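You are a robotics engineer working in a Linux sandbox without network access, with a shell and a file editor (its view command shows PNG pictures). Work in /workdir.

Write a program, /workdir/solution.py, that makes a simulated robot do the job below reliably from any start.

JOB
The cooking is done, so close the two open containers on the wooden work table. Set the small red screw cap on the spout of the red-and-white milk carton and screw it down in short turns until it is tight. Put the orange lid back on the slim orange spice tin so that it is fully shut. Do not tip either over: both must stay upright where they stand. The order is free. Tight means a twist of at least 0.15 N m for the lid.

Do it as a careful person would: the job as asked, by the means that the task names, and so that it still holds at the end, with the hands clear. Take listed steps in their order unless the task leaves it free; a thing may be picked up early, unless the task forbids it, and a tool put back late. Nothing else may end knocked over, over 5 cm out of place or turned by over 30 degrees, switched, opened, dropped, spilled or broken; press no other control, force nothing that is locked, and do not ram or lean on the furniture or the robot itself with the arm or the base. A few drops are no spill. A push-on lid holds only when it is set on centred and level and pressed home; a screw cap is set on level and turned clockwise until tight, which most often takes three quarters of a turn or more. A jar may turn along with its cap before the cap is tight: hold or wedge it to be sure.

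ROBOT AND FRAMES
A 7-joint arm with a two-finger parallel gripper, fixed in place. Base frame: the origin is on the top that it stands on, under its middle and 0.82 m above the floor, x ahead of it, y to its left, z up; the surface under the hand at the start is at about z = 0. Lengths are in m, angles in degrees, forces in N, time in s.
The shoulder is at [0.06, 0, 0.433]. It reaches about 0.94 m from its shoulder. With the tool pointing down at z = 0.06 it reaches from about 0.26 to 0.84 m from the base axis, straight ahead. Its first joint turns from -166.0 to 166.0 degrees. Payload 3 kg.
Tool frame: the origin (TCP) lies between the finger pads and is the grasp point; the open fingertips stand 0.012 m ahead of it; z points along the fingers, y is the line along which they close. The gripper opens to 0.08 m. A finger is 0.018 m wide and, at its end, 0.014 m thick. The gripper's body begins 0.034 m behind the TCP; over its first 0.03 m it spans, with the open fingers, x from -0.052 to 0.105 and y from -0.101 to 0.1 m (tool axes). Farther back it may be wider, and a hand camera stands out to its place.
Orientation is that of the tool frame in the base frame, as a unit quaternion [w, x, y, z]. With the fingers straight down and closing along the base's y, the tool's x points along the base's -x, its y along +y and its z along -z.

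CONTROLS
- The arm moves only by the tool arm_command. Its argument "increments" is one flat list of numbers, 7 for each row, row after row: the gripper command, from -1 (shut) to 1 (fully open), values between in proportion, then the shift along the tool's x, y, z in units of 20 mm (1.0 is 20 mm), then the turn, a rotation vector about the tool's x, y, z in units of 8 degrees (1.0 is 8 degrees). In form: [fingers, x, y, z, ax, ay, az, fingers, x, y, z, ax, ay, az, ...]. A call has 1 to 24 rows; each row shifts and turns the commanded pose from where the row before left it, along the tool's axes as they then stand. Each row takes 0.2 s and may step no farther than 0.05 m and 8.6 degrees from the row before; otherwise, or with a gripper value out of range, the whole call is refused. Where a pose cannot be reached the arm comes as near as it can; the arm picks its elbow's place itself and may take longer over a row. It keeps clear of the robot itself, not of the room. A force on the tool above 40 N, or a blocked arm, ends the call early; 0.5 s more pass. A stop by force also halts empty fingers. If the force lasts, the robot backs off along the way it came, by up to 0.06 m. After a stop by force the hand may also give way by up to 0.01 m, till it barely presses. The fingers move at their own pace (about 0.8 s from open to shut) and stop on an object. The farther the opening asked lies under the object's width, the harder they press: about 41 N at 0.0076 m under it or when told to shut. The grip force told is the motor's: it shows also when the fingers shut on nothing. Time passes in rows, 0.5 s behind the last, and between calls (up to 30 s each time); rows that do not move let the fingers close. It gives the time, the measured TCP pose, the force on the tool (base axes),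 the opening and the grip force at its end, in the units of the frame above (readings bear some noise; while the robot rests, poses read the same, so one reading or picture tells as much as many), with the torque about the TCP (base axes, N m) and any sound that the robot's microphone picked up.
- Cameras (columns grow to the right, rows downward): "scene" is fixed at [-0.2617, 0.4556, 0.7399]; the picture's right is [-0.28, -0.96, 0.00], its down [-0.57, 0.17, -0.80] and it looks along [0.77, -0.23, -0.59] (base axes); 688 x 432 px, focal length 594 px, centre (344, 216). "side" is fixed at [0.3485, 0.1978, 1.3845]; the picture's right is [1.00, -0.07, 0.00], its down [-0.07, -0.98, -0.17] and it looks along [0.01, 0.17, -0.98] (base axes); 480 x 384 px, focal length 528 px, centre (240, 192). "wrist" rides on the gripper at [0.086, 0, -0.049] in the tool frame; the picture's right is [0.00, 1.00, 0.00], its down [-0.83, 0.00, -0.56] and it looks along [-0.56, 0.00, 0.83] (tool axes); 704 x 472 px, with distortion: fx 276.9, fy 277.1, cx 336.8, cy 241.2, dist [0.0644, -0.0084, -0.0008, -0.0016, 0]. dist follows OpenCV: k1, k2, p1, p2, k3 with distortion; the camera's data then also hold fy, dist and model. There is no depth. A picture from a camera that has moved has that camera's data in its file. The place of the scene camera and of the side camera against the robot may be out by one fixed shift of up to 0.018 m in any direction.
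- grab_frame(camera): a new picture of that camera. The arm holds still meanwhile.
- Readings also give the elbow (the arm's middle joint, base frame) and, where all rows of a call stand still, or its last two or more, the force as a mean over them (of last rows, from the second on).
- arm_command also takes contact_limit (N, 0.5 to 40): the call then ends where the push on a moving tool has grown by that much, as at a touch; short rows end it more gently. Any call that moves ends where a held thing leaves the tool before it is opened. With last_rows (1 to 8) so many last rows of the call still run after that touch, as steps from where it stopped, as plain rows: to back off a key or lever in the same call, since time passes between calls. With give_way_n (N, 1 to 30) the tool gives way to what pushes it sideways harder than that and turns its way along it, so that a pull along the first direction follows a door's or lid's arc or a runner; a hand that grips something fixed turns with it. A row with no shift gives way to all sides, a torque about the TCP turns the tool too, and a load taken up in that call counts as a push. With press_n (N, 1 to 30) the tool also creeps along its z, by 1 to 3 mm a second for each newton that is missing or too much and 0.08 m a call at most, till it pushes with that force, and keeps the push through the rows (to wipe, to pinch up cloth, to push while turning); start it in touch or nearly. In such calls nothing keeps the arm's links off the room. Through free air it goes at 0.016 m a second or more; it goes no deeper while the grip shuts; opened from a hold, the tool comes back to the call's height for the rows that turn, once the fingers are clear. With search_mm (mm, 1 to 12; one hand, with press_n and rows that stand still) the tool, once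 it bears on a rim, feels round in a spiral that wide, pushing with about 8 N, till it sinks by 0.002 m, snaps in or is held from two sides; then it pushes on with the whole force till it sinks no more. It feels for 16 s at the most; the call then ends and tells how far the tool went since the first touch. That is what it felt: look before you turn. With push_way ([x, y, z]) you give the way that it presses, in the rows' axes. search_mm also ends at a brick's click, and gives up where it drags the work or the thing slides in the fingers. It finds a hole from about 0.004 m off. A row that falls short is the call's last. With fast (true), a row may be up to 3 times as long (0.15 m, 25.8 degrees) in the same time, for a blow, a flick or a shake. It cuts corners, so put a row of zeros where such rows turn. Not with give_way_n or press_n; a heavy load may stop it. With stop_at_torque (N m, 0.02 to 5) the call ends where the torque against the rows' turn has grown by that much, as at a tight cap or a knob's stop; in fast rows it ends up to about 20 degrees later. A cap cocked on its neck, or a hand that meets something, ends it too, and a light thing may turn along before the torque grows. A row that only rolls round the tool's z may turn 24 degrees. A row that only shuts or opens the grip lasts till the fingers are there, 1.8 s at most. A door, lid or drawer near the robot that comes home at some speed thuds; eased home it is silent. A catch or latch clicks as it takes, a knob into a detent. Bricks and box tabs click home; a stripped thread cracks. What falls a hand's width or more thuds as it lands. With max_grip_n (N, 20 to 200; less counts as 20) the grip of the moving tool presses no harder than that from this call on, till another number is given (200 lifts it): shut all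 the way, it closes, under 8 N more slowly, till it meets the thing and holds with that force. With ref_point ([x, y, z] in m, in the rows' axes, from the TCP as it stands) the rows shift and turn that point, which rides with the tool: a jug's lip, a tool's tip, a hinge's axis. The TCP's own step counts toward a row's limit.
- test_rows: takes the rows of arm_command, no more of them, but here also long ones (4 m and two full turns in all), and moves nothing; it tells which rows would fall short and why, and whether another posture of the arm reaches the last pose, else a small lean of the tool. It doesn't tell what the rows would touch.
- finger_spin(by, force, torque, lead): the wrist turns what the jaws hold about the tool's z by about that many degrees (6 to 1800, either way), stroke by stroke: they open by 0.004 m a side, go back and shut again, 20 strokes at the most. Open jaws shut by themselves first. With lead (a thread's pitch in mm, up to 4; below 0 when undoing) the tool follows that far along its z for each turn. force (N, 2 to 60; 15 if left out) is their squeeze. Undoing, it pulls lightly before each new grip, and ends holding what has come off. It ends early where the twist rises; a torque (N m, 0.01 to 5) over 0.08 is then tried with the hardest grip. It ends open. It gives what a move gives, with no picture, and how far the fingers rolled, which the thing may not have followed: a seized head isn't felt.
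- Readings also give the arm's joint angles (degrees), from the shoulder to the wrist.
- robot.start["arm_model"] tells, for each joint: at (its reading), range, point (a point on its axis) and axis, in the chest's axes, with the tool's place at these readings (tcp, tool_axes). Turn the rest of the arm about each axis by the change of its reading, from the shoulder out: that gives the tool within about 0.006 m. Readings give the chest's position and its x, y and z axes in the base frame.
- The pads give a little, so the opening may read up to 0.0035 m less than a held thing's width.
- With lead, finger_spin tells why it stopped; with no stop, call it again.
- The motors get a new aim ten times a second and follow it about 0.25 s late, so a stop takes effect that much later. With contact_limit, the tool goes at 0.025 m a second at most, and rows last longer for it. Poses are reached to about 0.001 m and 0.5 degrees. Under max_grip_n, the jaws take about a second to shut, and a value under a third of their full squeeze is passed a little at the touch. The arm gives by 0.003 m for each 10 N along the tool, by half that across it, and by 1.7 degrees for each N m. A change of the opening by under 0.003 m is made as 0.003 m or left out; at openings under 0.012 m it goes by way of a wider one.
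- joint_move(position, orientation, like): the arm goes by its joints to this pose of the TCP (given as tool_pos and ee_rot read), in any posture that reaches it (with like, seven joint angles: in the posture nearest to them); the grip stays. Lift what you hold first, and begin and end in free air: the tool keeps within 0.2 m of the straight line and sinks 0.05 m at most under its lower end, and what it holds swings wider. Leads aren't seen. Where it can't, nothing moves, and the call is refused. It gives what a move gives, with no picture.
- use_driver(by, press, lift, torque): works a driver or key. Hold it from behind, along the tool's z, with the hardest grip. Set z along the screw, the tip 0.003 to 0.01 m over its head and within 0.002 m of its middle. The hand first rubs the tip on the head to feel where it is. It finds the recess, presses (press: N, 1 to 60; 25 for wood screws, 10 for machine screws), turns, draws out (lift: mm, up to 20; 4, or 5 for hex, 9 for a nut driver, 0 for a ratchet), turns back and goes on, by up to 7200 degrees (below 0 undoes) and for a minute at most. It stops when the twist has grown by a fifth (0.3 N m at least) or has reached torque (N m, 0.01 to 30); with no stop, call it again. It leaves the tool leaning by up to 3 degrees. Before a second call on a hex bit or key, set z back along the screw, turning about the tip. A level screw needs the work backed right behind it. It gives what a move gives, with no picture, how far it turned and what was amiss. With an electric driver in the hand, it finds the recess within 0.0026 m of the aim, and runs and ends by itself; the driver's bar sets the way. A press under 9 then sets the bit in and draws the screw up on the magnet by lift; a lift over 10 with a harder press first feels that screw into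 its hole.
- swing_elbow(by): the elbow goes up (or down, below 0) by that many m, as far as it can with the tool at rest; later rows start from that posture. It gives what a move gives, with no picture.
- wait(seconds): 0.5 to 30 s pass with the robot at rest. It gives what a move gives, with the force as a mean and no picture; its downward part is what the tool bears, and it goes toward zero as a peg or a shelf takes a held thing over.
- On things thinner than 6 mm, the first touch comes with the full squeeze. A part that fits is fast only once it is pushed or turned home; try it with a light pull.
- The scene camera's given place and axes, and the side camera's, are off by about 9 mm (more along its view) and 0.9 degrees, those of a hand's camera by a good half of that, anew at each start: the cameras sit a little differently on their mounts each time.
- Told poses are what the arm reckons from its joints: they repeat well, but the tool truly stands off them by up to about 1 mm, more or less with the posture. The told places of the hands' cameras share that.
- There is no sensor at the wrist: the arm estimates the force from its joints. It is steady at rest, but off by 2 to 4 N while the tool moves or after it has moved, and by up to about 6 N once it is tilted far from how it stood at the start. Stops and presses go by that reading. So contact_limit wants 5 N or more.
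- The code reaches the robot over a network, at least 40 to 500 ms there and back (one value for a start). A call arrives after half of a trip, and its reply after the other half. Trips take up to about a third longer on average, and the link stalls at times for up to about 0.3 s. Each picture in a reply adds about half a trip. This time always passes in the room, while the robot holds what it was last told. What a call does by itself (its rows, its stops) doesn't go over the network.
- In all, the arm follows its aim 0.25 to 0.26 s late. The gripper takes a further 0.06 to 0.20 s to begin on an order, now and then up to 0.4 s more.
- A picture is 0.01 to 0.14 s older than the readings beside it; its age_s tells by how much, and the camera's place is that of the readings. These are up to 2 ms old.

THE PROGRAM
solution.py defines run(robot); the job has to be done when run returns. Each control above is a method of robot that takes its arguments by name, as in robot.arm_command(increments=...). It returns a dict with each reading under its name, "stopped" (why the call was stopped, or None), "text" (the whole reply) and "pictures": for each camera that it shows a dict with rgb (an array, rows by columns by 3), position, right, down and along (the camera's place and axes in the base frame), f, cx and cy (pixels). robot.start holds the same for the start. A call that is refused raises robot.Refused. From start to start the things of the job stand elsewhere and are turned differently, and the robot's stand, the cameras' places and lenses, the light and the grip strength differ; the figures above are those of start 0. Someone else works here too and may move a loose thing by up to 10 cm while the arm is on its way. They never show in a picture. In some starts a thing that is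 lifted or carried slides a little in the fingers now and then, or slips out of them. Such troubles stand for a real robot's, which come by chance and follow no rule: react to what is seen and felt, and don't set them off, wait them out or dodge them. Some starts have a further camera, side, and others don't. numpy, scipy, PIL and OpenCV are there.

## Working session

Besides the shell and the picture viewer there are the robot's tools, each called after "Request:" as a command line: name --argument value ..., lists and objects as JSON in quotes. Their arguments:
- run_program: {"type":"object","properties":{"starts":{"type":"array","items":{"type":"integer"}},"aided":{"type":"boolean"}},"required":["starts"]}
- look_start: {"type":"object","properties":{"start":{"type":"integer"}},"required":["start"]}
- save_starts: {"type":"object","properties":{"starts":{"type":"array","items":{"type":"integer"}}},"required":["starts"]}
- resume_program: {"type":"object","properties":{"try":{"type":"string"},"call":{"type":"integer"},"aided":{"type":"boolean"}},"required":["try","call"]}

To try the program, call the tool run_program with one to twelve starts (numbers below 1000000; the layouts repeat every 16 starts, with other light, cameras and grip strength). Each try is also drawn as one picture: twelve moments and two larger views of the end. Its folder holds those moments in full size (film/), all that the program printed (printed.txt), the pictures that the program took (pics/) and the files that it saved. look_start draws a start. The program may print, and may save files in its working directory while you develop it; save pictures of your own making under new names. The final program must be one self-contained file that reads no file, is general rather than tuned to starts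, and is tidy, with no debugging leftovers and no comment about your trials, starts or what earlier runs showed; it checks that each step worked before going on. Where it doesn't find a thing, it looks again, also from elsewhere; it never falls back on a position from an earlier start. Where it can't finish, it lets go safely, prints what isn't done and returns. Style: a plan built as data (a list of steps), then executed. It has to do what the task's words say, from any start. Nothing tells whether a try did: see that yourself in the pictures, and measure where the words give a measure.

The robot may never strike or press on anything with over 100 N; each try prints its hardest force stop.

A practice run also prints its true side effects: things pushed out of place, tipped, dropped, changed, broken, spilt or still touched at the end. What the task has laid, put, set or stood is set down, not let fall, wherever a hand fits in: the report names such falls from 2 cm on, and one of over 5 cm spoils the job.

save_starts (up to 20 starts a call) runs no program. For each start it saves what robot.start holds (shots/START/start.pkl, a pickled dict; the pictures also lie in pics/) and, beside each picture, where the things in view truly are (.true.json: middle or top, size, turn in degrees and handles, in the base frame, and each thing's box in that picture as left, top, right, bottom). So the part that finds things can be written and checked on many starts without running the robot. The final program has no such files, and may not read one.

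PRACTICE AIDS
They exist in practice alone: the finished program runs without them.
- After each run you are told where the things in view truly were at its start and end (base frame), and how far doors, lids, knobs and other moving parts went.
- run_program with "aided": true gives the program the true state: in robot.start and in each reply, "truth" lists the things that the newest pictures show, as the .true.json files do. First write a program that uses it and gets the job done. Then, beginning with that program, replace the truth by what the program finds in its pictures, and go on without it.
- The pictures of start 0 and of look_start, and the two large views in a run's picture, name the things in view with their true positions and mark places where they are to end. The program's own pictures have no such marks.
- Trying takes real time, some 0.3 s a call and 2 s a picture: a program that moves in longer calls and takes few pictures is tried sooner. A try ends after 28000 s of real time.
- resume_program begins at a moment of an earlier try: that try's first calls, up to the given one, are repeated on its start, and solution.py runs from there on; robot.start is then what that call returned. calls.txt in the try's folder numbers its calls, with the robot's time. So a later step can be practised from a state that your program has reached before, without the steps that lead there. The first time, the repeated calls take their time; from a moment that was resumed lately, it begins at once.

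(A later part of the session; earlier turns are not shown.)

Request:
run_program --starts '[32,33,34,35,36,37,38,39,41,43,46,47]' --aided true

```text
start 32: the program ran to its end; ended at 434 s after 290 calls; force stops 0; side effects: tin/cap was dropped, not set down; milk/cap was dropped, not set down; picture: runs/029_start32/film.png
truly, at the start (base frame, m): milk carton middle [0.311, 0.219, 0.099], turned -156.0 degrees; cinnamon tin middle [0.445, 0.582, 0.054], turned -165.0 degrees
truly, at the end (base frame, m): milk carton middle [0.311, 0.219, 0.099], turned -156.0 degrees; cinnamon tin middle [0.445, 0.582, 0.054], turned -167.0 degrees; cinnamon tin lid middle [0.445, 0.582, 0.103], turned 103.0 degrees; chocolate box middle [0.689, 0.385, 0.05], turned -127.0 degrees; noodle box middle [0.781, 0.463, 0.06], turned -141.0 degrees
truly, parts that move: left table drawer slides from 0 (shut) to 328 (open) mm: 0 at the start, 0 to 0 on the way, 0 at the end; coffee mill wheel turns from 0 (shut) to 360 (open) degrees: 0 at the start, 0 to 0 on the way, 0 at the end; almond cracker lever turns from 0 (shut) to 80 (open) degrees: -0 at the start, -0 to -0 on the way, -0 at the end
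Could not set the cap on the spout: the arm did not get there: the held thing left the tool
Could not see that the cap lies right side up: there is no room to turn the cap over
Could not see that the cap lies right side up: the cap does not show from above where it seemed to be
Could not see that the cap lies right side up: there is no room to turn the cap over
Could not see that the cap lies right side up: there is no room to turn the cap over
Could not see that the cap lies right side up: there is no room to turn the cap over
Could not pick up the lid: the arm did not get there: the held thing left the tool
Not done: see that the cap lies right side up; bring the cap into the open; pick up the cap; set the cap on the spout; screw the cap tight; check the cap

start 33: the program ran to its end; ended at 318 s after 352 calls; force stops 0; side effects: none; picture: runs/029_start33/film.png
truly, at the start (base frame, m): milk carton middle [0.229, 0.286, 0.099], turned 59.0 degrees; cinnamon tin middle [0.535, 0.547, 0.054], turned -53.0 degrees
truly, at the end (base frame, m): milk carton middle [0.226, 0.288, 0.099], turned 59.0 degrees; cinnamon tin middle [0.535, 0.547, 0.054], turned -55.0 degrees; cinnamon tin lid middle [0.535, 0.547, 0.103], turned 123.0 degrees; chocolate box middle [0.689, 0.385, 0.05], turned -127.0 degrees; noodle box middle [0.781, 0.463, 0.06], turned -141.0 degrees; lid middle [0.226, 0.288, 0.196], turned -120.0 degrees; green-banded coffee cup middle [0.574, 0.239, 0.029], turned 165.0 degrees
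Could not set the cap on the spout: the arm did not get there: the held thing left the tool
Could not check the cap: the cap stands too high
Could not pick up the lid: the arm did not get there: the held thing left the tool
Both containers are closed.

start 34: the program ran to its end; ended at 302 s after 350 calls; force stops 0; side effects: tin/cap was dropped, not set down; milk/cap was dropped, not set down; picture: runs/029_start34/film.png
truly, at the start (base frame, m): milk carton middle [0.506, 0.337, 0.099], turned -120.0 degrees; cinnamon tin middle [0.619, 0.479, 0.054], turned 134.0 degrees; lid middle [0.375, 0.262, 0.006], turned 135.0 degrees; cinnamon tin lid middle [0.453, 0.481, 0.007], turned 135.0 degrees; glazed bowl middle [0.47, 0.166, 0.025], turned -42.0 degrees; green-banded coffee cup middle [0.574, 0.239, 0.029], turned 165.0 degrees
truly, at the end (base frame, m): milk carton middle [0.507, 0.336, 0.099], turned -120.0 degrees; cinnamon tin middle [0.618, 0.478, 0.054], turned 134.0 degrees; cinnamon tin lid middle [0.618, 0.478, 0.103], turned 126.0 degrees; lid middle [0.507, 0.336, 0.196], turned -74.0 degrees; chocolate box middle [0.689, 0.385, 0.05], turned -127.0 degrees; noodle box middle [0.781, 0.463, 0.06], turned -141.0 degrees; green-banded coffee cup middle [0.574, 0.239, 0.029], turned 165.0 degrees; brass weight middle [0.845, 0.301, 0.022], turned -135.0 degrees; brass weight middle [0.813, 0.269, 0.018], turned -135.0 degrees; brass weight middle [0.884, 0.339, 0.03], turned -135.0 degrees; brass weight middle [0.788, 0.244, 0.014], turned -135.0 degrees; brass weight middle [0.93, 0.385, 0.038], turned -135.0 degrees; glazed bowl middle [0.47, 0.166, 0.025], turned -42.0 degrees
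truly, parts that move: coffee mill wheel turns from 0 (shut) to 360 (open) degrees: 0 at the start, 0 to 0 on the way, 0 at the end
Could not pick up the cap: the arm did not get there: the held thing left the tool
Could not pick up the lid: the arm did not get there: the held thing left the tool
Both containers are closed.

start 35: the program ran to its end; ended at 398 s after 404 calls; force stops 0; side effects: none; picture: runs/029_start35/film.png
truly, at the start (base frame, m): milk carton middle [0.583, 0.389, 0.099], turned 117.0 degrees; cinnamon tin middle [0.498, 0.348, 0.054], turned -32.0 degrees; cinnamon tin lid middle [0.417, 0.445, 0.007], turned 135.0 degrees; chocolate box middle [0.654, 0.35, 0.05], turned -127.0 degrees; green-banded coffee cup middle [0.538, 0.204, 0.029], turned 165.0 degrees; lid middle [0.339, 0.226, 0.006], turned 135.0 degrees; glazed bowl middle [0.435, 0.131, 0.025], turned -42.0 degrees; noodle box middle [0.746, 0.428, 0.06], turned -141.0 degrees
truly, at the end (base frame, m): milk carton middle [0.582, 0.388, 0.099], turned 118.0 degrees; cinnamon tin middle [0.497, 0.347, 0.054], turned -30.0 degrees; lid middle [0.582, 0.388, 0.196], turned -161.0 degrees; cinnamon tin lid middle [0.497, 0.347, 0.103], turned -167.0 degrees; chocolate box middle [0.654, 0.35, 0.05], turned -127.0 degrees; green-banded coffee cup middle [0.538, 0.204, 0.029], turned 165.0 degrees; noodle box middle [0.746, 0.428, 0.06], turned -141.0 degrees; glazed bowl middle [0.435, 0.131, 0.025], turned -42.0 degrees; brass weight middle [0.753, 0.209, 0.014], turned -135.0 degrees; brass weight middle [0.778, 0.233, 0.018], turned -135.0 degrees; brass weight middle [0.81, 0.265, 0.022], turned -135.0 degrees; left table drawer middle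 [0.429, 0.327, -0.13], slid to 0.0 (shut 0.0, open 0.328); unshelled almond middle [0.33, 0.047, 0.015], turned -131.0 degrees; brass weight middle [0.849, 0.304, 0.03], turned -135.0 degrees
truly, parts that move: left table drawer slides from 0 (shut) to 328 (open) mm: 0 at the start, 0 to 0 on the way, 0 at the end
Could not pick up the cap: the arm did not get there: the held thing left the tool
Could not set the cap on the spout: the carton is no longer where it was
Could not pick up the lid: the arm did not get there: the held thing left the tool
Could not pick up the lid: the arm did not get there: stopped in row 13: the held thing left the tool; the commanded pose is now the measured one
Both containers are closed.

start 36: the program ran to its end; ended at 577 s after 436 calls; force stops 0; side effects: tin/cap was dropped, not set down; milk/cap was dropped, not set down; picture: runs/029_start36/film.png
truly, at the start (base frame, m): milk carton middle [0.188, 0.256, 0.099], turned -81.0 degrees; cinnamon tin middle [0.298, 0.387, 0.054], turned 115.0 degrees; coffee mill wheel middle [0.598, -0.117, 0.183], turned to 0.0 degrees (shut 0.0, open 360.0); glazed bowl middle [0.435, 0.131, 0.025], turned -42.0 degrees; green-banded coffee cup middle [0.538, 0.204, 0.029], turned 165.0 degrees; unshelled almond middle [0.382, -0.002, 0.015], turned -135.0 degrees; right balance pan middle [0.809, -0.004, 0.112], slid to -0.0 (shut -0.012, open 0.012); unshelled almond middle [0.354, 0.025, 0.015], turned -137.0 degrees; unshelled almond middle [0.33, 0.047, 0.015], turned -131.0 degrees; unshelled almond middle [0.345, -0.036, 0.015], turned -131.0 degrees; unshelled almond middle [0.322, -0.012, 0.015], turned -145.0 degrees
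truly, at the end (base frame, m): milk carton middle [0.186, 0.255, 0.099], turned -81.0 degrees; cinnamon tin middle [0.298, 0.387, 0.054], turned 114.0 degrees; cinnamon tin lid middle [0.298, 0.387, 0.103], turned 140.0 degrees; lid middle [0.186, 0.255, 0.196], turned -120.0 degrees; glazed bowl middle [0.435, 0.131, 0.025], turned -42.0 degrees; green-banded coffee cup middle [0.538, 0.204, 0.029], turned 165.0 degrees; chocolate box middle [0.654, 0.35, 0.05], turned -127.0 degrees; unshelled almond middle [0.33, 0.047, 0.015], turned -131.0 degrees
truly, parts that move: coffee mill wheel turns from 0 (shut) to 360 (open) degrees: 0 at the start, 0 to 0 on the way, 0 at the end; right balance pan slides from -12 (shut) to 12 (open) mm: -0 at the start, -0 to -0 on the way, -0 at the end; left table drawer slides from 0 (shut) to 328 (open) mm: 0 at the start, 0 to 0 on the way, 0 at the end
Could not set the cap on the spout: the arm did not get there: the held thing left the tool
Could not pick up the cap: there is no room for the hand at the cap
Could not pick up the lid: the arm did not get there: the held thing left the tool
Both containers are closed.

start 37: the program ran to its end; ended at 295 s after 326 calls; force stops 0; side effects: tin/cap was dropped, not set down; milk/cap was dropped, not set down; picture: runs/029_start37/film.png
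truly, at the start (base frame, m): milk carton middle [0.197, 0.322, 0.099], turned -152.0 degrees; cinnamon tin middle [0.602, 0.488, 0.054], turned -18.0 degrees; lid middle [0.375, 0.262, 0.006], turned 135.0 degrees; glazed bowl middle [0.47, 0.166, 0.025], turned -42.0 degrees; unshelled almond middle [0.366, 0.082, 0.015], turned -131.0 degrees
truly, at the end (base frame, m): milk carton middle [0.196, 0.318, 0.099], turned -153.0 degrees; cinnamon tin middle [0.601, 0.488, 0.054], turned -19.0 degrees; cinnamon tin lid middle [0.601, 0.488, 0.103], turned 120.0 degrees; chocolate box middle [0.689, 0.385, 0.05], turned -127.0 degrees; noodle box middle [0.781, 0.463, 0.06], turned -141.0 degrees; green-banded coffee cup middle [0.574, 0.239, 0.029], turned 165.0 degrees; brass weight middle [0.845, 0.301, 0.022], turned -135.0 degrees; brass weight middle [0.813, 0.269, 0.018], turned -135.0 degrees; brass weight middle [0.788, 0.244, 0.014], turned -135.0 degrees; brass weight middle [0.884, 0.339, 0.03], turned -135.0 degrees; brass weight middle [0.93, 0.385, 0.038], turned -135.0 degrees; glazed bowl middle [0.47, 0.166, 0.025], turned -42.0 degrees; lid middle [0.196, 0.318, 0.196], turned -52.0 degrees
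truly, parts that move: left table drawer slides from 0 (shut) to 328 (open) mm: 0 at the start, 0 to 0 on the way, 0 at the end
Could not set the cap on the spout: the arm did not get there: the held thing left the tool
Could not pick up the lid: the arm did not get there: the held thing left the tool
Both containers are closed.

start 38: the program ran to its end; ended at 474 s after 423 calls; force stops 0; side effects: milk/cap was dropped, not set down; tin/cap was dropped, not set down; picture: runs/029_start38/film.png
truly, at the start (base frame, m): milk carton middle [0.316, -0.052, 0.099], turned -6.0 degrees; cinnamon tin middle [0.787, 0.086, 0.054], turned 102.0 degrees
truly, at the end (base frame, m): milk carton middle [0.314, -0.05, 0.099], turned -6.0 degrees; cinnamon tin middle [0.786, 0.086, 0.054], turned 102.0 degrees; cinnamon tin lid middle [0.786, 0.086, 0.103], turned 95.0 degrees; noodle box middle [0.83, -0.225, 0.06], turned 174.0 degrees; chocolate box middle [0.71, -0.215, 0.05], turned -172.0 degrees
Could not set the cap on the spout: the arm did not get there: the held thing left the tool
Could not set the lid on the tin: the arm did not get there: the held thing left the tool
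Both containers are closed.

start 39: the program ran to its end; ended at 454 s after 346 calls; force stops 0; side effects: none; picture: runs/029_start39/film.png
truly, at the start (base frame, m): milk carton middle [0.311, 0.223, 0.099], turned 122.0 degrees; cinnamon tin middle [0.635, 0.47, 0.054], turned -17.0 degrees; coffee mill wheel middle [0.669, -0.047, 0.183], turned to 0.0 degrees (shut 0.0, open 360.0); almond cracker lever middle [0.563, -0.309, 0.231], turned to -0.0 degrees (shut 0.0, open 80.0); unshelled almond middle [0.384, -0.001, 0.015], turned -143.0 degrees; unshelled almond middle [0.416, 0.034, 0.015], turned -131.0 degrees; unshelled almond middle [0.36, 0.026, 0.015], turned -143.0 degrees; unshelled almond middle [0.393, 0.059, 0.015], turned -145.0 degrees; unshelled almond middle [0.453, 0.069, 0.015], turned -135.0 degrees; almond basket middle [0.392, 0.06, 0.015], turned -135.0 degrees; unshelled almond middle [0.425, 0.095, 0.015], turned -137.0 degrees; unshelled almond middle [0.335, 0.052, 0.015], turned -126.0 degrees; unshelled almond middle [0.367, 0.083, 0.015], turned -131.0 degrees; unshelled almond middle [0.401, 0.117, 0.015], turned -131.0 degrees; small clay dish middle [0.262, -0.035, 0.015], turned 135.0 degrees; citrus press lever middle [0.45, -0.436, 0.346], turned to -0.0 degrees (shut 0.0, open 80.0)
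truly, at the end (base frame, m): milk carton middle [0.309, 0.221, 0.099], turned 122.0 degrees; cinnamon tin middle [0.635, 0.47, 0.054], turned -17.0 degrees; cinnamon tin lid middle [0.635, 0.47, 0.103], turned 125.0 degrees; chocolate box middle [0.725, 0.421, 0.05], turned -127.0 degrees; noodle box middle [0.817, 0.499, 0.06], turned -141.0 degrees; green-banded coffee cup middle [0.609, 0.275, 0.029], turned 165.0 degrees; brass weight middle [0.849, 0.304, 0.018], turned -135.0 degrees; brass weight middle [0.824, 0.279, 0.014], turned -135.0 degrees; brass weight middle [0.88, 0.336, 0.022], turned -135.0 degrees; glazed bowl middle [0.506, 0.202, 0.025], turned -42.0 degrees; brass weight middle [0.919, 0.375, 0.03], turned -135.0 degrees; lid middle [0.309, 0.221, 0.196], turned -24.0 degrees; brass weight middle [0.965, 0.421, 0.038], turned -135.0 degrees
truly, parts that move: coffee mill wheel turns from 0 (shut) to 360 (open) degrees: 0 at the start, 0 to 0 on the way, 0 at the end; almond cracker lever turns from 0 (shut) to 80 (open) degrees: -0 at the start, -0 to -0 on the way, -0 at the end; citrus press lever turns from 0 (shut) to 80 (open) degrees: -0 at the start, -0 to -0 on the way, -0 at the end; left table drawer slides from 0 (shut) to 328 (open) mm: 0 at the start, 0 to 0 on the way, 0 at the end
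Could not set the cap on the spout: the arm did not get there: the held thing left the tool
Could not pick up the lid: the arm did not get there: the held thing left the tool
Both containers are closed.

start 41: the program ran to its end; ended at 342 s after 358 calls; force stops 0; side effects: milk/cap was dropped, not set down; tin/cap was dropped, not set down; picture: runs/029_start41/film.png
truly, at the start (base frame, m): milk carton middle [0.421, 0.284, 0.099], turned 86.0 degrees; cinnamon tin middle [0.53, 0.348, 0.054], turned 157.0 degrees; cinnamon tin lid middle [0.417, 0.445, 0.007], turned 135.0 degrees; lid middle [0.339, 0.226, 0.006], turned 135.0 degrees; glazed bowl middle [0.435, 0.131, 0.025], turned -42.0 degrees; green-banded coffee cup middle [0.538, 0.204, 0.029], turned 165.0 degrees
truly, at the end (base frame, m): milk carton middle [0.417, 0.284, 0.099], turned 85.0 degrees; cinnamon tin middle [0.528, 0.349, 0.054], turned 157.0 degrees; lid middle [0.417, 0.284, 0.196], turned -90.0 degrees; cinnamon tin lid middle [0.528, 0.349, 0.103], turned 88.0 degrees; chocolate box middle [0.654, 0.35, 0.05], turned -127.0 degrees; green-banded coffee cup middle [0.538, 0.204, 0.029], turned 165.0 degrees; noodle box middle [0.746, 0.428, 0.06], turned -141.0 degrees; glazed bowl middle [0.435, 0.131, 0.025], turned -42.0 degrees; brass weight middle [0.753, 0.209, 0.014], turned -135.0 degrees; brass weight middle [0.778, 0.233, 0.018], turned -135.0 degrees; brass weight middle [0.81, 0.265, 0.022], turned -135.0 degrees; brass weight middle [0.849, 0.304, 0.03], turned -135.0 degrees
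Could not pick up the cap: the arm did not get there: the held thing left the tool
Could not pick up the lid: the arm did not get there: the held thing left the tool
Both containers are closed.

start 43: the program ran to its end; ended at 265 s after 249 calls; force stops 0; side effects: tin/cap was dropped, not set down; milk/cap was dropped, not set down; picture: runs/029_start43/film.png
truly, at the start (base frame, m): milk carton middle [0.385, 0.484, 0.099], turned -102.0 degrees; cinnamon tin middle [0.467, 0.427, 0.054], turned 126.0 degrees; coffee mill wheel middle [0.669, -0.047, 0.183], turned to 0.0 degrees (shut 0.0, open 360.0); almond cracker lever middle [0.563, -0.309, 0.231], turned to -0.0 degrees (shut 0.0, open 80.0); unshelled almond middle [0.453, 0.069, 0.015], turned -135.0 degrees; unshelled almond middle [0.416, 0.034, 0.015], turned -131.0 degrees; unshelled almond middle [0.425, 0.095, 0.015], turned -137.0 degrees; glazed bowl middle [0.506, 0.202, 0.025], turned -42.0 degrees; unshelled almond middle [0.393, 0.059, 0.015], turned -145.0 degrees; unshelled almond middle [0.384, -0.001, 0.015], turned -143.0 degrees; unshelled almond middle [0.401, 0.117, 0.015], turned -131.0 degrees; almond basket middle [0.392, 0.06, 0.015], turned -135.0 degrees; unshelled almond middle [0.367, 0.083, 0.015], turned -131.0 degrees; unshelled almond middle [0.36, 0.026, 0.015], turned -143.0 degrees
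truly, at the end (base frame, m): milk carton middle [0.385, 0.484, 0.099], turned -102.0 degrees; cinnamon tin middle [0.466, 0.426, 0.054], turned 126.0 degrees; cinnamon tin lid middle [0.466, 0.426, 0.103], turned 110.0 degrees; green-banded coffee cup middle [0.609, 0.275, 0.029], turned 165.0 degrees; lid middle [0.449, 0.617, 0.006], turned -57.0 degrees; glazed bowl middle [0.506, 0.202, 0.025], turned -42.0 degrees; chocolate box middle [0.725, 0.421, 0.05], turned -127.0 degrees; unshelled almond middle [0.401, 0.117, 0.015], turned -131.0 degrees; left table drawer middle [0.499, 0.398, -0.13], slid to 0.0 (shut 0.0, open 0.328); noodle box middle [0.817, 0.499, 0.06], turned -141.0 degrees; unshelled almond middle [0.425, 0.095, 0.015], turned -137.0 degrees
truly, parts that move: coffee mill wheel turns from 0 (shut) to 360 (open) degrees: 0 at the start, 0 to 0 on the way, 0 at the end; almond cracker lever turns from 0 (shut) to 80 (open) degrees: -0 at the start, -0 to -0 on the way, -0 at the end; left table drawer slides from 0 (shut) to 328 (open) mm: 0 at the start, 0 to 0 on the way, 0 at the end
Could not set the cap on the spout: the arm did not get there: the held thing left the tool
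Could not see that the cap lies right side up: there is no room to turn the cap over
Could not see that the cap lies right side up: there is no room to turn the cap over
Could not see that the cap lies right side up: there is no room to turn the cap over
Could not see that the cap lies right side up: there is no room to turn the cap over
Could not see that the cap lies right side up: there is no room to turn the cap over
Could not set the lid on the tin: the arm did not get there: the held thing left the tool
Could not check the lid: the lid stands too high
Not done: see that the cap lies right side up; bring the cap into the open; pick up the cap; set the cap on the spout; screw the cap tight; check the cap

start 46: the program ran to its end; ended at 383 s after 219 calls; force stops 0; side effects: milk/cap was dropped, not set down; tin/cap was dropped, not set down; picture: runs/029_start46/film.png
truly, at the start (base frame, m): milk carton middle [0.561, 0.489, 0.099], turned 49.0 degrees; cinnamon tin middle [0.531, 0.595, 0.054], turned 88.0 degrees; glazed bowl middle [0.47, 0.166, 0.025], turned -42.0 degrees; green-banded coffee cup middle [0.574, 0.239, 0.029], turned 165.0 degrees; lid middle [0.375, 0.262, 0.006], turned 135.0 degrees; chocolate box middle [0.689, 0.385, 0.05], turned -127.0 degrees
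truly, at the end (base frame, m): milk carton middle [0.561, 0.489, 0.099], turned 49.0 degrees; cinnamon tin middle [0.528, 0.594, 0.054], turned 88.0 degrees; cinnamon tin lid middle [0.528, 0.594, 0.103], turned 43.0 degrees; chocolate box middle [0.689, 0.385, 0.05], turned -127.0 degrees; noodle box middle [0.781, 0.463, 0.06], turned -141.0 degrees
truly, parts that move: right balance pan slides from -12 (shut) to 12 (open) mm: -0 at the start, -0 to -0 on the way, -0 at the end; coffee mill wheel turns from 0 (shut) to 360 (open) degrees: 0 at the start, 0 to 0 on the way, 0 at the end; balance pointer turns from -5 (shut) to 5 (open) degrees: -0 at the start, -0 to -0 on the way, -0 at the end; left balance pan slides from -12 (shut) to 12 (open) mm: -0 at the start, -0 to -0 on the way, -0 at the end
Could not set the cap on the spout: the arm did not get there: the held thing left the tool
Could not see that the cap lies right side up: there is no room to turn the cap over
Could not see that the cap lies right side up: there is no room to turn the cap over
Could not see that the cap lies right side up: there is no room to turn the cap over
Could not see that the cap lies right side up: there is no room to turn the cap over
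Could not see that the cap lies right side up: there is no room to turn the cap over
Could not set the lid on the tin: the arm did not get there: the held thing left the tool
Not done: see that the cap lies right side up; bring the cap into the open; pick up the cap; set the cap on the spout; screw the cap tight; check the cap

start 47: the program ran to its end; ended at 506 s after 399 calls; force stops 0; side effects: none; picture: runs/029_start47/film.png
truly, at the start (base frame, m): milk carton middle [0.317, 0.233, 0.099], turned -46.0 degrees; cinnamon tin middle [0.587, 0.511, 0.054], turned -31.0 degrees
truly, at the end (base frame, m): milk carton middle [0.315, 0.231, 0.099], turned -46.0 degrees; cinnamon tin middle [0.586, 0.51, 0.054], turned -31.0 degrees; cinnamon tin lid middle [0.586, 0.51, 0.103], turned 134.0 degrees; chocolate box middle [0.689, 0.385, 0.05], turned -127.0 degrees; noodle box middle [0.781, 0.463, 0.06], turned -141.0 degrees; green-banded coffee cup middle [0.574, 0.239, 0.029], turned 165.0 degrees; lid middle [0.315, 0.231, 0.196], turned -163.0 degrees; brass weight middle [0.845, 0.301, 0.022], turned -135.0 degrees; brass weight middle [0.813, 0.269, 0.018], turned -135.0 degrees; brass weight middle [0.884, 0.339, 0.03], turned -135.0 degrees; brass weight middle [0.788, 0.244, 0.014], turned -135.0 degrees
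truly, parts that move: coffee mill wheel turns from 0 (shut) to 360 (open) degrees: 0 at the start, 0 to 0 on the way, 0 at the end; almond cracker lever turns from 0 (shut) to 80 (open) degrees: -0 at the start, -0 to -0 on the way, -0 at the end
Could not set the cap on the spout: the arm did not get there: the held thing left the tool
Could not pick up the lid: the arm did not get there: the held thing left the tool
Both containers are closed.
```

```bash
cd /workdir && for d in runs/029*; do echo == $d; grep -E 'FORCED|TRUE MOVE|PRINT|turning room|move to|cpu' $d/dbg.txt | cut -c1-150 | awk '!s[substr($0,index($0,"]"))]++' | head -24; done
```

```text
== runs/029_start32
[27]   move to (array([0.3742, 0.42  , 0.    ]), True)
[64]    TRUE MOVE lid [0.313 0.219 0.263] -> [0.315 0.156 0.016] tilt 82
[64]    FORCED DROP cap at [ 0.3114  0.2181  0.2508 65.0009  0.1192]
[65]    TRUE MOVE lid [0.315 0.156 0.016] -> [0.341 0.161 0.006] tilt 180
[66] PRINT Could not set the cap on the spout: the arm did not get there: the held thing left the tool
[97]    turning room 0.0 55.66182978533155
[97]   move to None
[97] PRINT Could not see that the cap lies right side up: there is no room to turn the cap over
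[146] PRINT Could not see that the cap lies right side up: the cap does not show from above where it seemed to be
[181]    turning room 0.0 55.686616227014554
[188]    turning room 0.0 55.337582805077474
[195]    turning room 0.0 55.147124676117016
[221]    TRUE MOVE cinnamon tin lid [0.452 0.481 0.007] -> [0.471 0.482 0.007] tilt 0
[221]    FORCED DROP lid at [ 0.4522  0.4813  0.2108 76.8703  0.    ]
[223] PRINT Could not pick up the lid: the arm did not get there: the held thing left the tool
[290] PRINT Not done: see that the cap lies right side up; bring the cap into the open; pick up the cap; set the cap on the spout; screw the cap tight
[290] cpu 78.653521858
== runs/029_start33
[25]   move to (array([0.4592, 0.3456, 0.    ]), True)
[60]    TRUE MOVE lid [0.229 0.286 0.261] -> [0.229 0.286 0.199] tilt 0
[60]    FORCED DROP cap at [ 0.2288  0.2846  0.2519 81.2318 -0.1047]
[62] PRINT Could not set the cap on the spout: the arm did not get there: the held thing left the tool
[208] PRINT Could not check the cap: the cap stands too high
[279]    FORCED DROP lid at [ 0.4525  0.4808  0.1319 76.7478  0.    ]
[281] PRINT Could not pick up the lid: the arm did not get there: the held thing left the tool
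[352] PRINT Both containers are closed.
[352] cpu 28.63887626
== runs/029_start34
[38]    FORCED DROP cap at [ 0.3745  0.2616  0.2503 -0.4108  0.    ]
[40] PRINT Could not pick up the cap: the arm did not get there: the held thing left the tool
[273]    FORCED DROP lid at [ 0.4533  0.4807  0.27   76.567   0.    ]
[275] PRINT Could not pick up the lid: the arm did not get there: the held thing left the tool
[350] PRINT Both containers are closed.
[350] cpu 16.434204893
== runs/029_start35
[38]    FORCED DROP cap at [ 0.3392  0.226   0.1516 78.2737  0.    ]
[40] PRINT Could not pick up the cap: the arm did not get there: the held thing left the tool
[83] PRINT Could not set the cap on the spout: the carton is no longer where it was
[312]    FORCED DROP lid at [ 0.4167  0.4452  0.1133 11.6311 14.    ]
[314] PRINT Could not pick up the lid: the arm did not get there: the held thing left the tool
[339] PRINT Could not pick up the lid: the arm did not get there: stopped in row 13: the held thing left the tool; the commanded pose is now the measu
[404] PRINT Both containers are closed.
[404] cpu 30.754990441
== runs/029_start36
[44]    TRUE MOVE lid [0.338 0.227 0.261] -> [0.256 0.262 0.006] tilt 1
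[44]    FORCED DROP cap at [ 0.2043  0.2574  0.2701 90.9263 -8.1211]
[46] PRINT Could not set the cap on the spout: the arm did not get there: the held thing left the tool
[65]   move to None
[65] PRINT Could not pick up the cap: there is no room for the hand at the cap
[72]   move to (array([0.3674, 0.3082, 0.    ]), False)
[368]    FORCED DROP lid at [ 0.4169  0.4462  0.1713 76.94    0.    ]
[370] PRINT Could not pick up the lid: the arm did not get there: the held thing left the tool
[436] PRINT Both containers are closed.
[436] cpu 52.466739554
== runs/029_start37
[40]    TRUE MOVE lid [0.374 0.263 0.261] -> [0.36  0.272 0.006] tilt 0
[40]    FORCED DROP cap at [ 0.3567  0.2716  0.27   12.3595  7.9969]
[42] PRINT Could not set the cap on the spout: the arm did not get there: the held thing left the tool
[255]    FORCED DROP lid at [ 0.453   0.4813  0.2305 76.6348  0.    ]
[257] PRINT Could not pick up the lid: the arm did not get there: the held thing left the tool
[326] PRINT Both containers are closed.
[326] cpu 20.567291568999998
== runs/029_start38
[29]   move to (array([ 0.4564, -0.0573,  0.    ]), True)
[64]    TRUE MOVE lid [ 0.317 -0.052  0.259] -> [ 0.498 -0.049  0.012] tilt 173
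[64]    FORCED DROP cap at [  0.3189  -0.0545   0.2538 140.5425  14.1108]
[65]    TRUE MOVE lid [ 0.498 -0.049  0.012] -> [ 0.508 -0.053  0.006] tilt 180
[66] PRINT Could not set the cap on the spout: the arm did not get there: the held thing left the tool
[85]    turning room 0.008501911256339055 68.96426022615478
[85]   move to (array([0.4863, 0.0016, 0.    ]), True)
[109]    turning room 0.02 95.16582896029888
[373]    TRUE MOVE cinnamon tin lid [0.787 0.086 0.263] -> [0.787 0.086 0.104] tilt 0
[373]    FORCED DROP lid at [ 0.7868  0.0854  0.2554 36.2028 -0.4282]
[375] PRINT Could not set the lid on the tin: the arm did not get there: the held thing left the tool
[423] PRINT Both containers are closed.
[423] cpu 72.654508397
== runs/029_start39
[27]   move to (array([0.4912, 0.332 , 0.    ]), True)
[60]    TRUE MOVE lid [0.492 0.333 0.263] -> [0.462 0.318 0.006] tilt 2
[60]    FORCED DROP cap at [  0.4641   0.3181   0.27   -25.7006  -0.0104]
[62] PRINT Could not set the cap on the spout: the arm did not get there: the held thing left the tool
[72]   move to (array([0.4814, 0.34  , 0.    ]), True)
[279]    FORCED DROP lid at [ 0.4871  0.5161  0.1122 76.7297  0.    ]
[281] PRINT Could not pick up the lid: the arm did not get there: the held thing left the tool
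[346] PRINT Both containers are closed.
[346] cpu 41.262032111
== runs/029_start41
[25]   move to (array([0.3121, 0.2115, 0.    ]), True)
[58]    FORCED DROP cap at [ 0.3097  0.2109  0.2305 19.1158  0.    ]
[60] PRINT Could not pick up the cap: the arm did not get there: the held thing left the tool
[277]    FORCED DROP lid at [  0.4175   0.4462   0.1718 216.7883   8.    ]
[279] PRINT Could not pick up the lid: the arm did not get there: the held thing left the tool
[358] PRINT Both containers are closed.
[358] cpu 27.397225007
== runs/029_start43
[44]    TRUE MOVE lid [0.387 0.483 0.26 ] -> [0.457 0.6   0.011] tilt 156
[44]    FORCED DROP cap at [ 0.387   0.4822  0.2512 81.2208 -0.0586]
[45]    TRUE MOVE lid [0.457 0.6   0.011] -> [0.449 0.617 0.006] tilt 180
[46] PRINT Could not set the cap on the spout: the arm did not get there: the held thing left the tool
[71]    turning room 0.0 83.96383890277589
[71]   move to None
[71] PRINT Could not see that the cap lies right side up: there is no room to turn the cap over
[78]    turning room 0.0 83.88772384206975
[85]    turning room 0.0 83.9520867996783
[92]    turning room 0.0 83.85386841821028
[99]    turning room 0.0 83.93200783631207
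[129]    TRUE MOVE cinnamon tin lid [0.488 0.517 0.261] -> [0.477 0.493 0.007] tilt 0
[129]    FORCED DROP lid at [  0.4863   0.4913   0.2708 173.5635  24.9429]
[131] PRINT Could not set the lid on the tin: the arm did not get there: the held thing left the tool
[141]   move to (array([0.5639, 0.4069, 0.    ]), True)
[214] PRINT Could not check the lid: the lid stands too high
[249] PRINT Not done: see that the cap lies right side up; bring the cap into the open; pick up the cap; set the cap on the spout; screw the cap tight
[249] cpu 50.458284674000005
== runs/029_start46
[42]    TRUE MOVE lid [0.563 0.484 0.26 ] -> [0.675 0.226 0.014] tilt 134
[42]    FORCED DROP cap at [ 0.5627  0.4822  0.252  70.5769 -0.147 ]
[43]    TRUE MOVE lid [0.675 0.226 0.014] -> [0.68  0.213 0.006] tilt 180
[44] PRINT Could not set the cap on the spout: the arm did not get there: the held thing left the tool
[61]    turning room 0.0 47.31955003723343
[61]   move to None
[61] PRINT Could not see that the cap lies right side up: there is no room to turn the cap over
[68]    turning room 0.0 47.326632333018026
[75]    turning room 0.0 47.30722754271548
[82]    turning room 0.0 47.3266418708545
[89]    turning room 0.0 47.20110226204824
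[117]    TRUE MOVE cinnamon tin lid [0.453 0.481 0.264] -> [0.493 0.539 0.008] tilt 0
[117]    FORCED DROP lid at [ 0.4918  0.5352  0.2706  7.2862 13.9133]
[119] PRINT Could not set the lid on the tin: the arm did not get there: the held thing left the tool
[129]   move to (array([0.4638, 0.5366, 0.    ]), True)
[219] PRINT Not done: see that the cap lies right side up; bring the cap into the open; pick up the cap; set the cap on the spout; screw the cap tight
[219] cpu 115.24313095400001
== runs/029_start47
[31]   move to (array([0.4864, 0.376 , 0.    ]), True)
[69]    TRUE MOVE lid [0.317 0.235 0.262] -> [0.281 0.316 0.006] tilt 180
[69]    FORCED DROP cap at [ 0.3167  0.2344  0.2514 66.4921 -0.3117]
[71] PRINT Could not set the cap on the spout: the arm did not get there: the held thing left the tool
[88]    turning room 0.0 78.48613296178206
[88]   move to (array([0.365 , 0.4014, 0.    ]), True)
[112]    turning room 0.01908082627421121 152.36847134515702
[332]    FORCED DROP lid at [ 0.4509  0.4818  0.1122 71.7255  0.    ]
[334] PRINT Could not pick up the lid: the arm did not get there: the held thing left the tool
[399] PRINT Both containers are closed.
[399] cpu 56.002254775000004
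```

```bash
cd /workdir && echo "--- 33"; sed -n '/FORCED DROP cap/,/STEP find the tin/p' runs/029_start33/dbg.txt | grep -vE 'flange|step ' | cut -c1-220 | awk 'NR<14 || /underside|PRINT|STEP|regrip|grip/' | head -50; echo "--- 35"; grep -B8 -A12 'carton is no longer' runs/029_start35/dbg.txt | cut -c1-200; echo "--- 43"; sed -n '/\[17[0-9]\] STEP set the lid/,$p' runs/029_start43/dbg.txt | cut -c1-220 | head -50
```

```text
--- 33
[60]    FORCED DROP cap at [ 0.2288  0.2846  0.2519 81.2318 -0.1047]
[62] PRINT Could not set the cap on the spout: the arm did not get there: the held thing left the tool
[66]       underside 0.1934 1.0 0.98 part [0.229, 0.286, 0.199] tilt 0 cont [0.229, 0.286] yaw 59.0 tilt 0 rel 91.0
[67] STEP screw the cap tight 84.4
[68]    regrip 0.0 100.0 126.27583888024827 0.02
[72]       underside 0.1931 1.0 0.5 part [0.229, 0.286, 0.199] tilt 0 cont [0.229, 0.286] yaw 59.0 tilt 0 rel 91.0
[75]    grip 0.0259 42.5
[83]       heading 59.5 0.56 tool [  0.229    0.286    0.2078 126.3587   0.0752] 20.7 -0.13 part [0.229, 0.286, 0.199] tilt 0 cont [0.229, 0.286] yaw 59.0 tilt 0 rel 90.0
[85]       heading 60.1 0.53 tool [  0.2288   0.2856   0.2075 106.184    0.0636] 20.4 -0.15 part [0.229, 0.286, 0.199] tilt 0 cont [0.229, 0.286] yaw 59.0 tilt 0 rel 70.0
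[87]       heading 59.7 0.6 tool [ 0.2287  0.286   0.2073 86.0799  0.0273] 23.5 -0.22 part [0.229, 0.286, 0.199] tilt 0 cont [0.229, 0.286] yaw 59.0 tilt 0 rel 50.0
[89]       heading 59.2 0.56 tool [ 0.2287  0.2861  0.2068 65.9808  0.0411] 18.8 -0.14 part [0.229, 0.286, 0.198] tilt 0 cont [0.229, 0.286] yaw 59.0 tilt 0 rel 31.0
[91]       heading 59.1 0.67 tool [ 0.2289  0.2862  0.2066 46.085   0.0634] 22.4 -0.16 part [0.229, 0.286, 0.198] tilt 0 cont [0.229, 0.286] yaw 59.0 tilt 0 rel 11.0
[93]       heading 59.2 0.66 tool [ 0.2293  0.2866  0.2065 26.2658 -0.1478] 22.3 -0.17 part [0.229, 0.287, 0.198] tilt 0 cont [0.229, 0.286] yaw 59.0 tilt 0 rel -8.0
[105]       underside 0.192 1.0 0.52 part [0.229, 0.286, 0.198] tilt 0 cont [0.229, 0.286] yaw 59.0 tilt 0 rel -7.0
[108]    grip 0.0259 42.2
[136]       underside 0.1909 1.0 0.51 part [0.229, 0.286, 0.197] tilt 0 cont [0.229, 0.286] yaw 58.0 tilt 0 rel -106.0
[139]    grip 0.0263 42.5
[172]       underside 0.1902 1.0 0.46 part [0.229, 0.285, 0.196] tilt 0 cont [0.229, 0.285] yaw 59.0 tilt 0 rel -180.0
[179]    grip 0.0263 41.8
[201] STEP check the cap 194.2
[203]       underside 0.1944 0.9 0.41 part [0.226, 0.288, 0.196] tilt 0 cont [0.226, 0.288] yaw 58.0 tilt 0 rel -179.0
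[205]       underside 0.1953 0.79 0.32 part [0.226, 0.288, 0.196] tilt 0 cont [0.226, 0.288] yaw 58.0 tilt 0 rel -179.0
[207]       underside 0.1964 0.9 0.18 part [0.226, 0.288, 0.196] tilt 0 cont [0.226, 0.288] yaw 58.0 tilt 0 rel -179.0
[208] PRINT Could not check the cap: the cap stands too high
[210] STEP screw the cap tight 200.3
[211]    regrip 0.0 100.0 126.27910126190716 0.02
[215]       underside 0.1942 0.83 0.41 part [0.226, 0.288, 0.196] tilt 0 cont [0.226, 0.288] yaw 58.0 tilt 0 rel -179.0
[218]    grip 0.0263 41.7
[244] STEP check the cap 227.8
[246]       underside 0.1934 1.0 0.46 part [0.226, 0.288, 0.196] tilt 0 cont [0.226, 0.288] yaw 59.0 tilt 0 rel -179.0
[248]       underside 0.1938 1.0 0.33 part [0.226, 0.288, 0.196] tilt 0 cont [0.226, 0.288] yaw 59.0 tilt 0 rel -179.0
[250]       underside 0.1905 1.0 0.31 part [0.226, 0.288, 0.196] tilt 0 cont [0.226, 0.288] yaw 59.0 tilt 0 rel -179.0
[252] STEP calibrate the hand's camera 233.0
[252] STEP find the tin 233.0
--- 35
[67]    recognise tin 1.0 [0.4979 0.348  0.    ] 0.9 err [-0.1 -0. ]
[67]    recognise lid 0.78 [ 0.4171  0.4438 -0.    ] 0.79 err [ 0.1 -1.2]
[69]    in hand -0.11 0.79 true mid [0.4 0.1 8.5] tilt 0
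[69]    close carton [ 0.576  0.385 -0.   ] 0.27 err [-7. -4.] tool [ 0.5752  0.3833  0.2515 63.6127  0.1644]
[78]    stopped: stopped in row 5: the force on the tool changed by as much as was asked; the commanded pose now lies on the row's line, as far along as the tool got [0.5759, 0.3845, 0.2119] [ 0.5759 
[80]    lowered [ 0.0001 -0.0008  0.1981] [0.0, 1.8, 0.5] part [0.576, 0.385, 0.204] tilt 0 cont [0.583, 0.389] yaw 117.0 tilt 0 rel -8.0 [25.7, 33.5, 11.7, 105.9, -9.8, 41.5, -20.8]
[83]    in hand -0.11 0.81 true mid [-0.4 -0.2  8.1] tilt 0
[83]    close carton [0.5769 0.3853 0.    ] 0.23 err [-6.1 -3.7] tool [ 0.5756  0.3847  0.2521 63.7855  0.0403]
[83] PRINT Could not set the cap on the spout: the carton is no longer where it was
[85] STEP set the cap on the spout 89.1
[91]    recognise carton 0.87 [0.5823 0.3878 0.    ] 0.87 err [-0.7 -1.2]
[91]    recognise tin 0.98 [0.4976 0.3472 0.    ] 0.87 err [-0.4 -0.8]
[91]    recognise lid 0.8 [ 0.4164  0.4433 -0.    ] 0.75 err [-0.6 -1.7]
[91]   set on: room 0.02 yaw 63.658317797847
[93]    recognise carton 1.0 [0.5828 0.3888 0.    ] 0.97 err [-0.2 -0.2]
[93]    recognise tin 1.0 [0.4979 0.348  0.    ] 0.91 err [-0.1 -0. ]
[93]    recognise lid 0.78 [ 0.4171  0.4439 -0.    ] 0.84 err [ 0.1 -1.1]
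[95]    in hand -0.13 0.98 true mid [-0.2  0.6  8. ] tilt 0
[95]    close carton [0.5829 0.389  0.    ] 1.0 err [-0.1  0. ] tool [ 0.5824  0.3885  0.251  63.7033  0.1986]
[102]    stopped: stopped in row 7: the force on the tool changed by as much as was asked; the commanded pose now lies on the row's line, as far along as the tool got [0.5821, 0.3892, 0.2074] [ 0.5828
[104]    lowered [-0.0007  0.0002  0.1936] [0.4, 2.2, -0.2] part [0.582, 0.389, 0.199] tilt 0 cont [0.582, 0.389] yaw 117.0 tilt 0 rel -8.0 [25.2, 35.1, 12.5, 103.9, -10.5, 41.9, -20.5]
--- 43
[175] STEP set the lid on the tin 204.1
[175]   set on: room 0.019798744941245797 yaw 162.3888125841961
[177]    recognise tin 1.0 [ 0.4669  0.4275 -0.    ] 0.88 err [-0.1  0.5]
[177]    recognise cap 0.94 [0.4483 0.6195 0.    ] 0.73 err [-0.7  2.5]
[179]    in hand 0.12 1.0 true mid [ 0.1 -0.   8.2] tilt 0
[179]    close tin [ 0.4664  0.4271 -0.    ] 0.6 err [-0.6  0.1] tool [  0.4698   0.4254   0.162  162.3229  14.2737]
[187]    lowered [0.0001 0.0005 0.0967] [-0.4, 0.1, 3.3] part [0.467, 0.427, 0.104] tilt 0 cont [0.467, 0.427] yaw 126.0 tilt 0 rel -16.0 [26.9, 42.2, 17.2, 110.2, 1.1, 36.4, -122.8]
[187] STEP press the lid home 217.0
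[191]    HEARD snap
[198]     press [  0.4697   0.4269   0.1105 162.3586  14.1612] 18.32 part [0.468, 0.428, 0.103] tilt 0 cont [0.467, 0.428] yaw 126.0 tilt 0 rel -16.0
[207] STEP check the lid 230.4
[209]       underside 0.0959 0.67 0.11 part [0.466, 0.427, 0.103] tilt 0 cont [0.466, 0.427] yaw 126.0 tilt 0 rel -16.0
[211]       underside 0.0956 0.73 0.01 part [0.466, 0.427, 0.103] tilt 0 cont [0.466, 0.427] yaw 126.0 tilt 0 rel -16.0
[213]       underside 0.0955 0.78 0.09 part [0.466, 0.427, 0.103] tilt 0 cont [0.466, 0.427] yaw 126.0 tilt 0 rel -16.0
[214] PRINT Could not check the lid: the lid stands too high
[216] STEP press the lid home 238.4
[216]    regrip 0.0 0.0 122.48410764430422 0.005976464395285057
[220]       underside 0.095 0.9 0.61 part [0.466, 0.427, 0.103] tilt 0 cont [0.466, 0.427] yaw 126.0 tilt 0 rel -16.0
[223]    grip 0.0475 44.8
[236]     press [  0.467    0.4279   0.1106 122.522    0.1541] 18.84 part [0.467, 0.427, 0.103] tilt 0 cont [0.467, 0.427] yaw 126.0 tilt 0 rel -16.0
[245] STEP check the lid 260.9
[247]       underside 0.095 0.93 0.63 part [0.466, 0.426, 0.103] tilt 0 cont [0.466, 0.426] yaw 126.0 tilt 0 rel -16.0
[249] PRINT Not done: see that the cap lies right side up; bring the cap into the open; pick up the cap; set the cap on the spout; screw the cap tight; check the cap
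[249] cpu 50.458284674000005
```

```bash
cd /workdir && awk -F'[][]' '$2>=172 && $2<=250' runs/029_start33/dbg.txt | cut -c1-200 | head -70; python dev/lib.py 029_start43 3 0.6 all 209 211 213; cp v/a.png v/b.png; python dev/lib.py 029_start33 4 1.5 230,200,450,400 200 203 205 207
```

```text
[172]       flange [ 0.2289  0.2852 -0.    ] 0.63 err [-0.1  0.2]
[172]       underside 0.1902 1.0 0.46 part [0.229, 0.285, 0.196] tilt 0 cont [0.229, 0.285] yaw 59.0 tilt 0 rel -180.0
[179]    grip 0.0263 41.8
[187]       heading 59.1 0.58 tool [  0.2294   0.2859   0.207  125.9658  -0.1466] 22.6 -0.24 part [0.229, 0.287, 0.196] tilt 0 cont [0.229, 0.286] yaw 58.0 tilt 0 rel -179.0
[189]       heading 54.1 0.57 tool [  0.2289   0.2874   0.2066 119.2961   0.0315] 20.1 -0.02 part [0.229, 0.288, 0.196] tilt 0 cont [0.229, 0.288] yaw 52.0 tilt 0 rel -179.0
[189]     step 7.0 followed 5.0 along 1
[191]       heading 47.5 0.5 tool [  0.2305   0.2852   0.2067 112.0593  -0.0375] 21.8 0.0 part [0.231, 0.286, 0.196] tilt 1 cont [0.231, 0.287] yaw 45.0 tilt 0 rel -180.0
[191]     step 7.0 followed 6.5 along 2
[193]       heading 38.7 0.65 tool [  0.2293   0.2839   0.2069 105.2305   0.1416] 23.8 0.06 part [0.23, 0.285, 0.196] tilt 0 cont [0.23, 0.284] yaw 38.0 tilt 0 rel -179.0
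[193]     step 7.0 followed 8.9 along 3
[199]       heading 38.6 0.66 tool [  0.2282   0.2846   0.2071 105.1292  -0.1558] 3.1 -0.07 part [0.228, 0.285, 0.196] tilt 1 cont [0.23, 0.285] yaw 38.0 tilt 1 rel -179.0
[201] STEP check the cap 194.2
[203]       flange [ 0.2296  0.2836 -0.    ] 0.23 err [ 3.6 -4.4]
[203]       underside 0.1944 0.9 0.41 part [0.226, 0.288, 0.196] tilt 0 cont [0.226, 0.288] yaw 58.0 tilt 0 rel -179.0
[205]       flange [ 0.2285  0.2837 -0.    ] 0.24 err [ 2.5 -4.3]
[205]       underside 0.1953 0.79 0.32 part [0.226, 0.288, 0.196] tilt 0 cont [0.226, 0.288] yaw 58.0 tilt 0 rel -179.0
[207]       flange [0.2271 0.2863 0.    ] 0.19 err [ 1.1 -1.7]
[207]       underside 0.1964 0.9 0.18 part [0.226, 0.288, 0.196] tilt 0 cont [0.226, 0.288] yaw 58.0 tilt 0 rel -179.0
[208] PRINT Could not check the cap: the cap stands too high
[210] STEP screw the cap tight 200.3
[211]    regrip 0.0 100.0 126.27910126190716 0.02
[215]       flange [0.227  0.2855 0.    ] 0.2 err [ 1.  -2.5]
[215]       underside 0.1942 0.83 0.41 part [0.226, 0.288, 0.196] tilt 0 cont [0.226, 0.288] yaw 58.0 tilt 0 rel -179.0
[218]    grip 0.0263 41.7
[226]       heading 58.6 0.59 tool [  0.228    0.2849   0.206  126.0487   0.3421] 22.2 -0.09 part [0.226, 0.288, 0.196] tilt 0 cont [0.226, 0.288] yaw 58.0 tilt 0 rel -179.0
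[228]       heading 39.8 0.58 tool [  0.2291   0.2856   0.2058 106.4426   0.661 ] 19.8 0.05 part [0.228, 0.289, 0.196] tilt 0 cont [0.228, 0.289] yaw 40.0 tilt 0 rel -180.0
[228]     step 20.0 followed 18.7 along 0
[230]       heading 33.1 0.64 tool [ 0.2281  0.2854  0.206  99.4104  0.1107] 19.8 -0.04 part [0.228, 0.289, 0.196] tilt 0 cont [0.228, 0.289] yaw 33.0 tilt 0 rel -180.0
[230]     step 7.0 followed 6.8 along 0
[232]       heading 25.8 0.64 tool [ 0.2288  0.2876  0.2061 92.2586  0.5282] 22.1 -0.11 part [0.229, 0.291, 0.196] tilt 0 cont [0.229, 0.292] yaw 26.0 tilt 0 rel -180.0
[232]     step 7.0 followed 7.3 along 1
[234]       heading 19.7 0.57 tool [ 0.2301  0.2844  0.2062 85.1571  0.3003] 21.2 -0.14 part [0.231, 0.288, 0.196] tilt 1 cont [0.231, 0.289] yaw 19.0 tilt 1 rel -179.0
[234]     step 7.0 followed 6.0 along 2
[236]       heading 13.1 0.59 tool [ 0.2282  0.2836  0.2059 78.117  -0.0523] 26.6 -0.07 part [0.229, 0.287, 0.196] tilt 0 cont [0.231, 0.287] yaw 12.0 tilt 1 rel -179.0
[236]     step 7.0 followed 6.7 along 3
[242]       heading 12.6 0.61 tool [ 0.2267  0.2838  0.2058 78.0678 -0.7383] 2.2 -0.14 part [0.228, 0.288, 0.196] tilt 0 cont [0.228, 0.287] yaw 12.0 tilt 0 rel -179.0
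[244] STEP check the cap 227.8
[246]       flange [0.2272 0.2858 0.    ] 0.31 err [ 1.2 -2.2]
[246]       underside 0.1934 1.0 0.46 part [0.226, 0.288, 0.196] tilt 0 cont [0.226, 0.288] yaw 59.0 tilt 0 rel -179.0
[248]       flange [ 0.2278  0.2851 -0.    ] 0.24 err [ 1.8 -2.9]
[248]       underside 0.1938 1.0 0.33 part [0.226, 0.288, 0.196] tilt 0 cont [0.226, 0.288] yaw 59.0 tilt 0 rel -179.0
[250]       flange [0.2255 0.2878 0.    ] 0.67 err [-0.5 -0.2]
[250]       underside 0.1905 1.0 0.31 part [0.226, 0.288, 0.196] tilt 0 cont [0.226, 0.288] yaw 59.0 tilt 0 rel -179.0Traceback (most recent call last):
  File "/workdir/dev/lib.py", line 25, in <module>
    im = cv2.imread(r.file[c])
                    ~~~~~~^^^
KeyError: 200
```

```bash
cd /workdir && python dev/lib.py 029_start43 3 0.6 all 209 211 213
```

```text
(no output)
```

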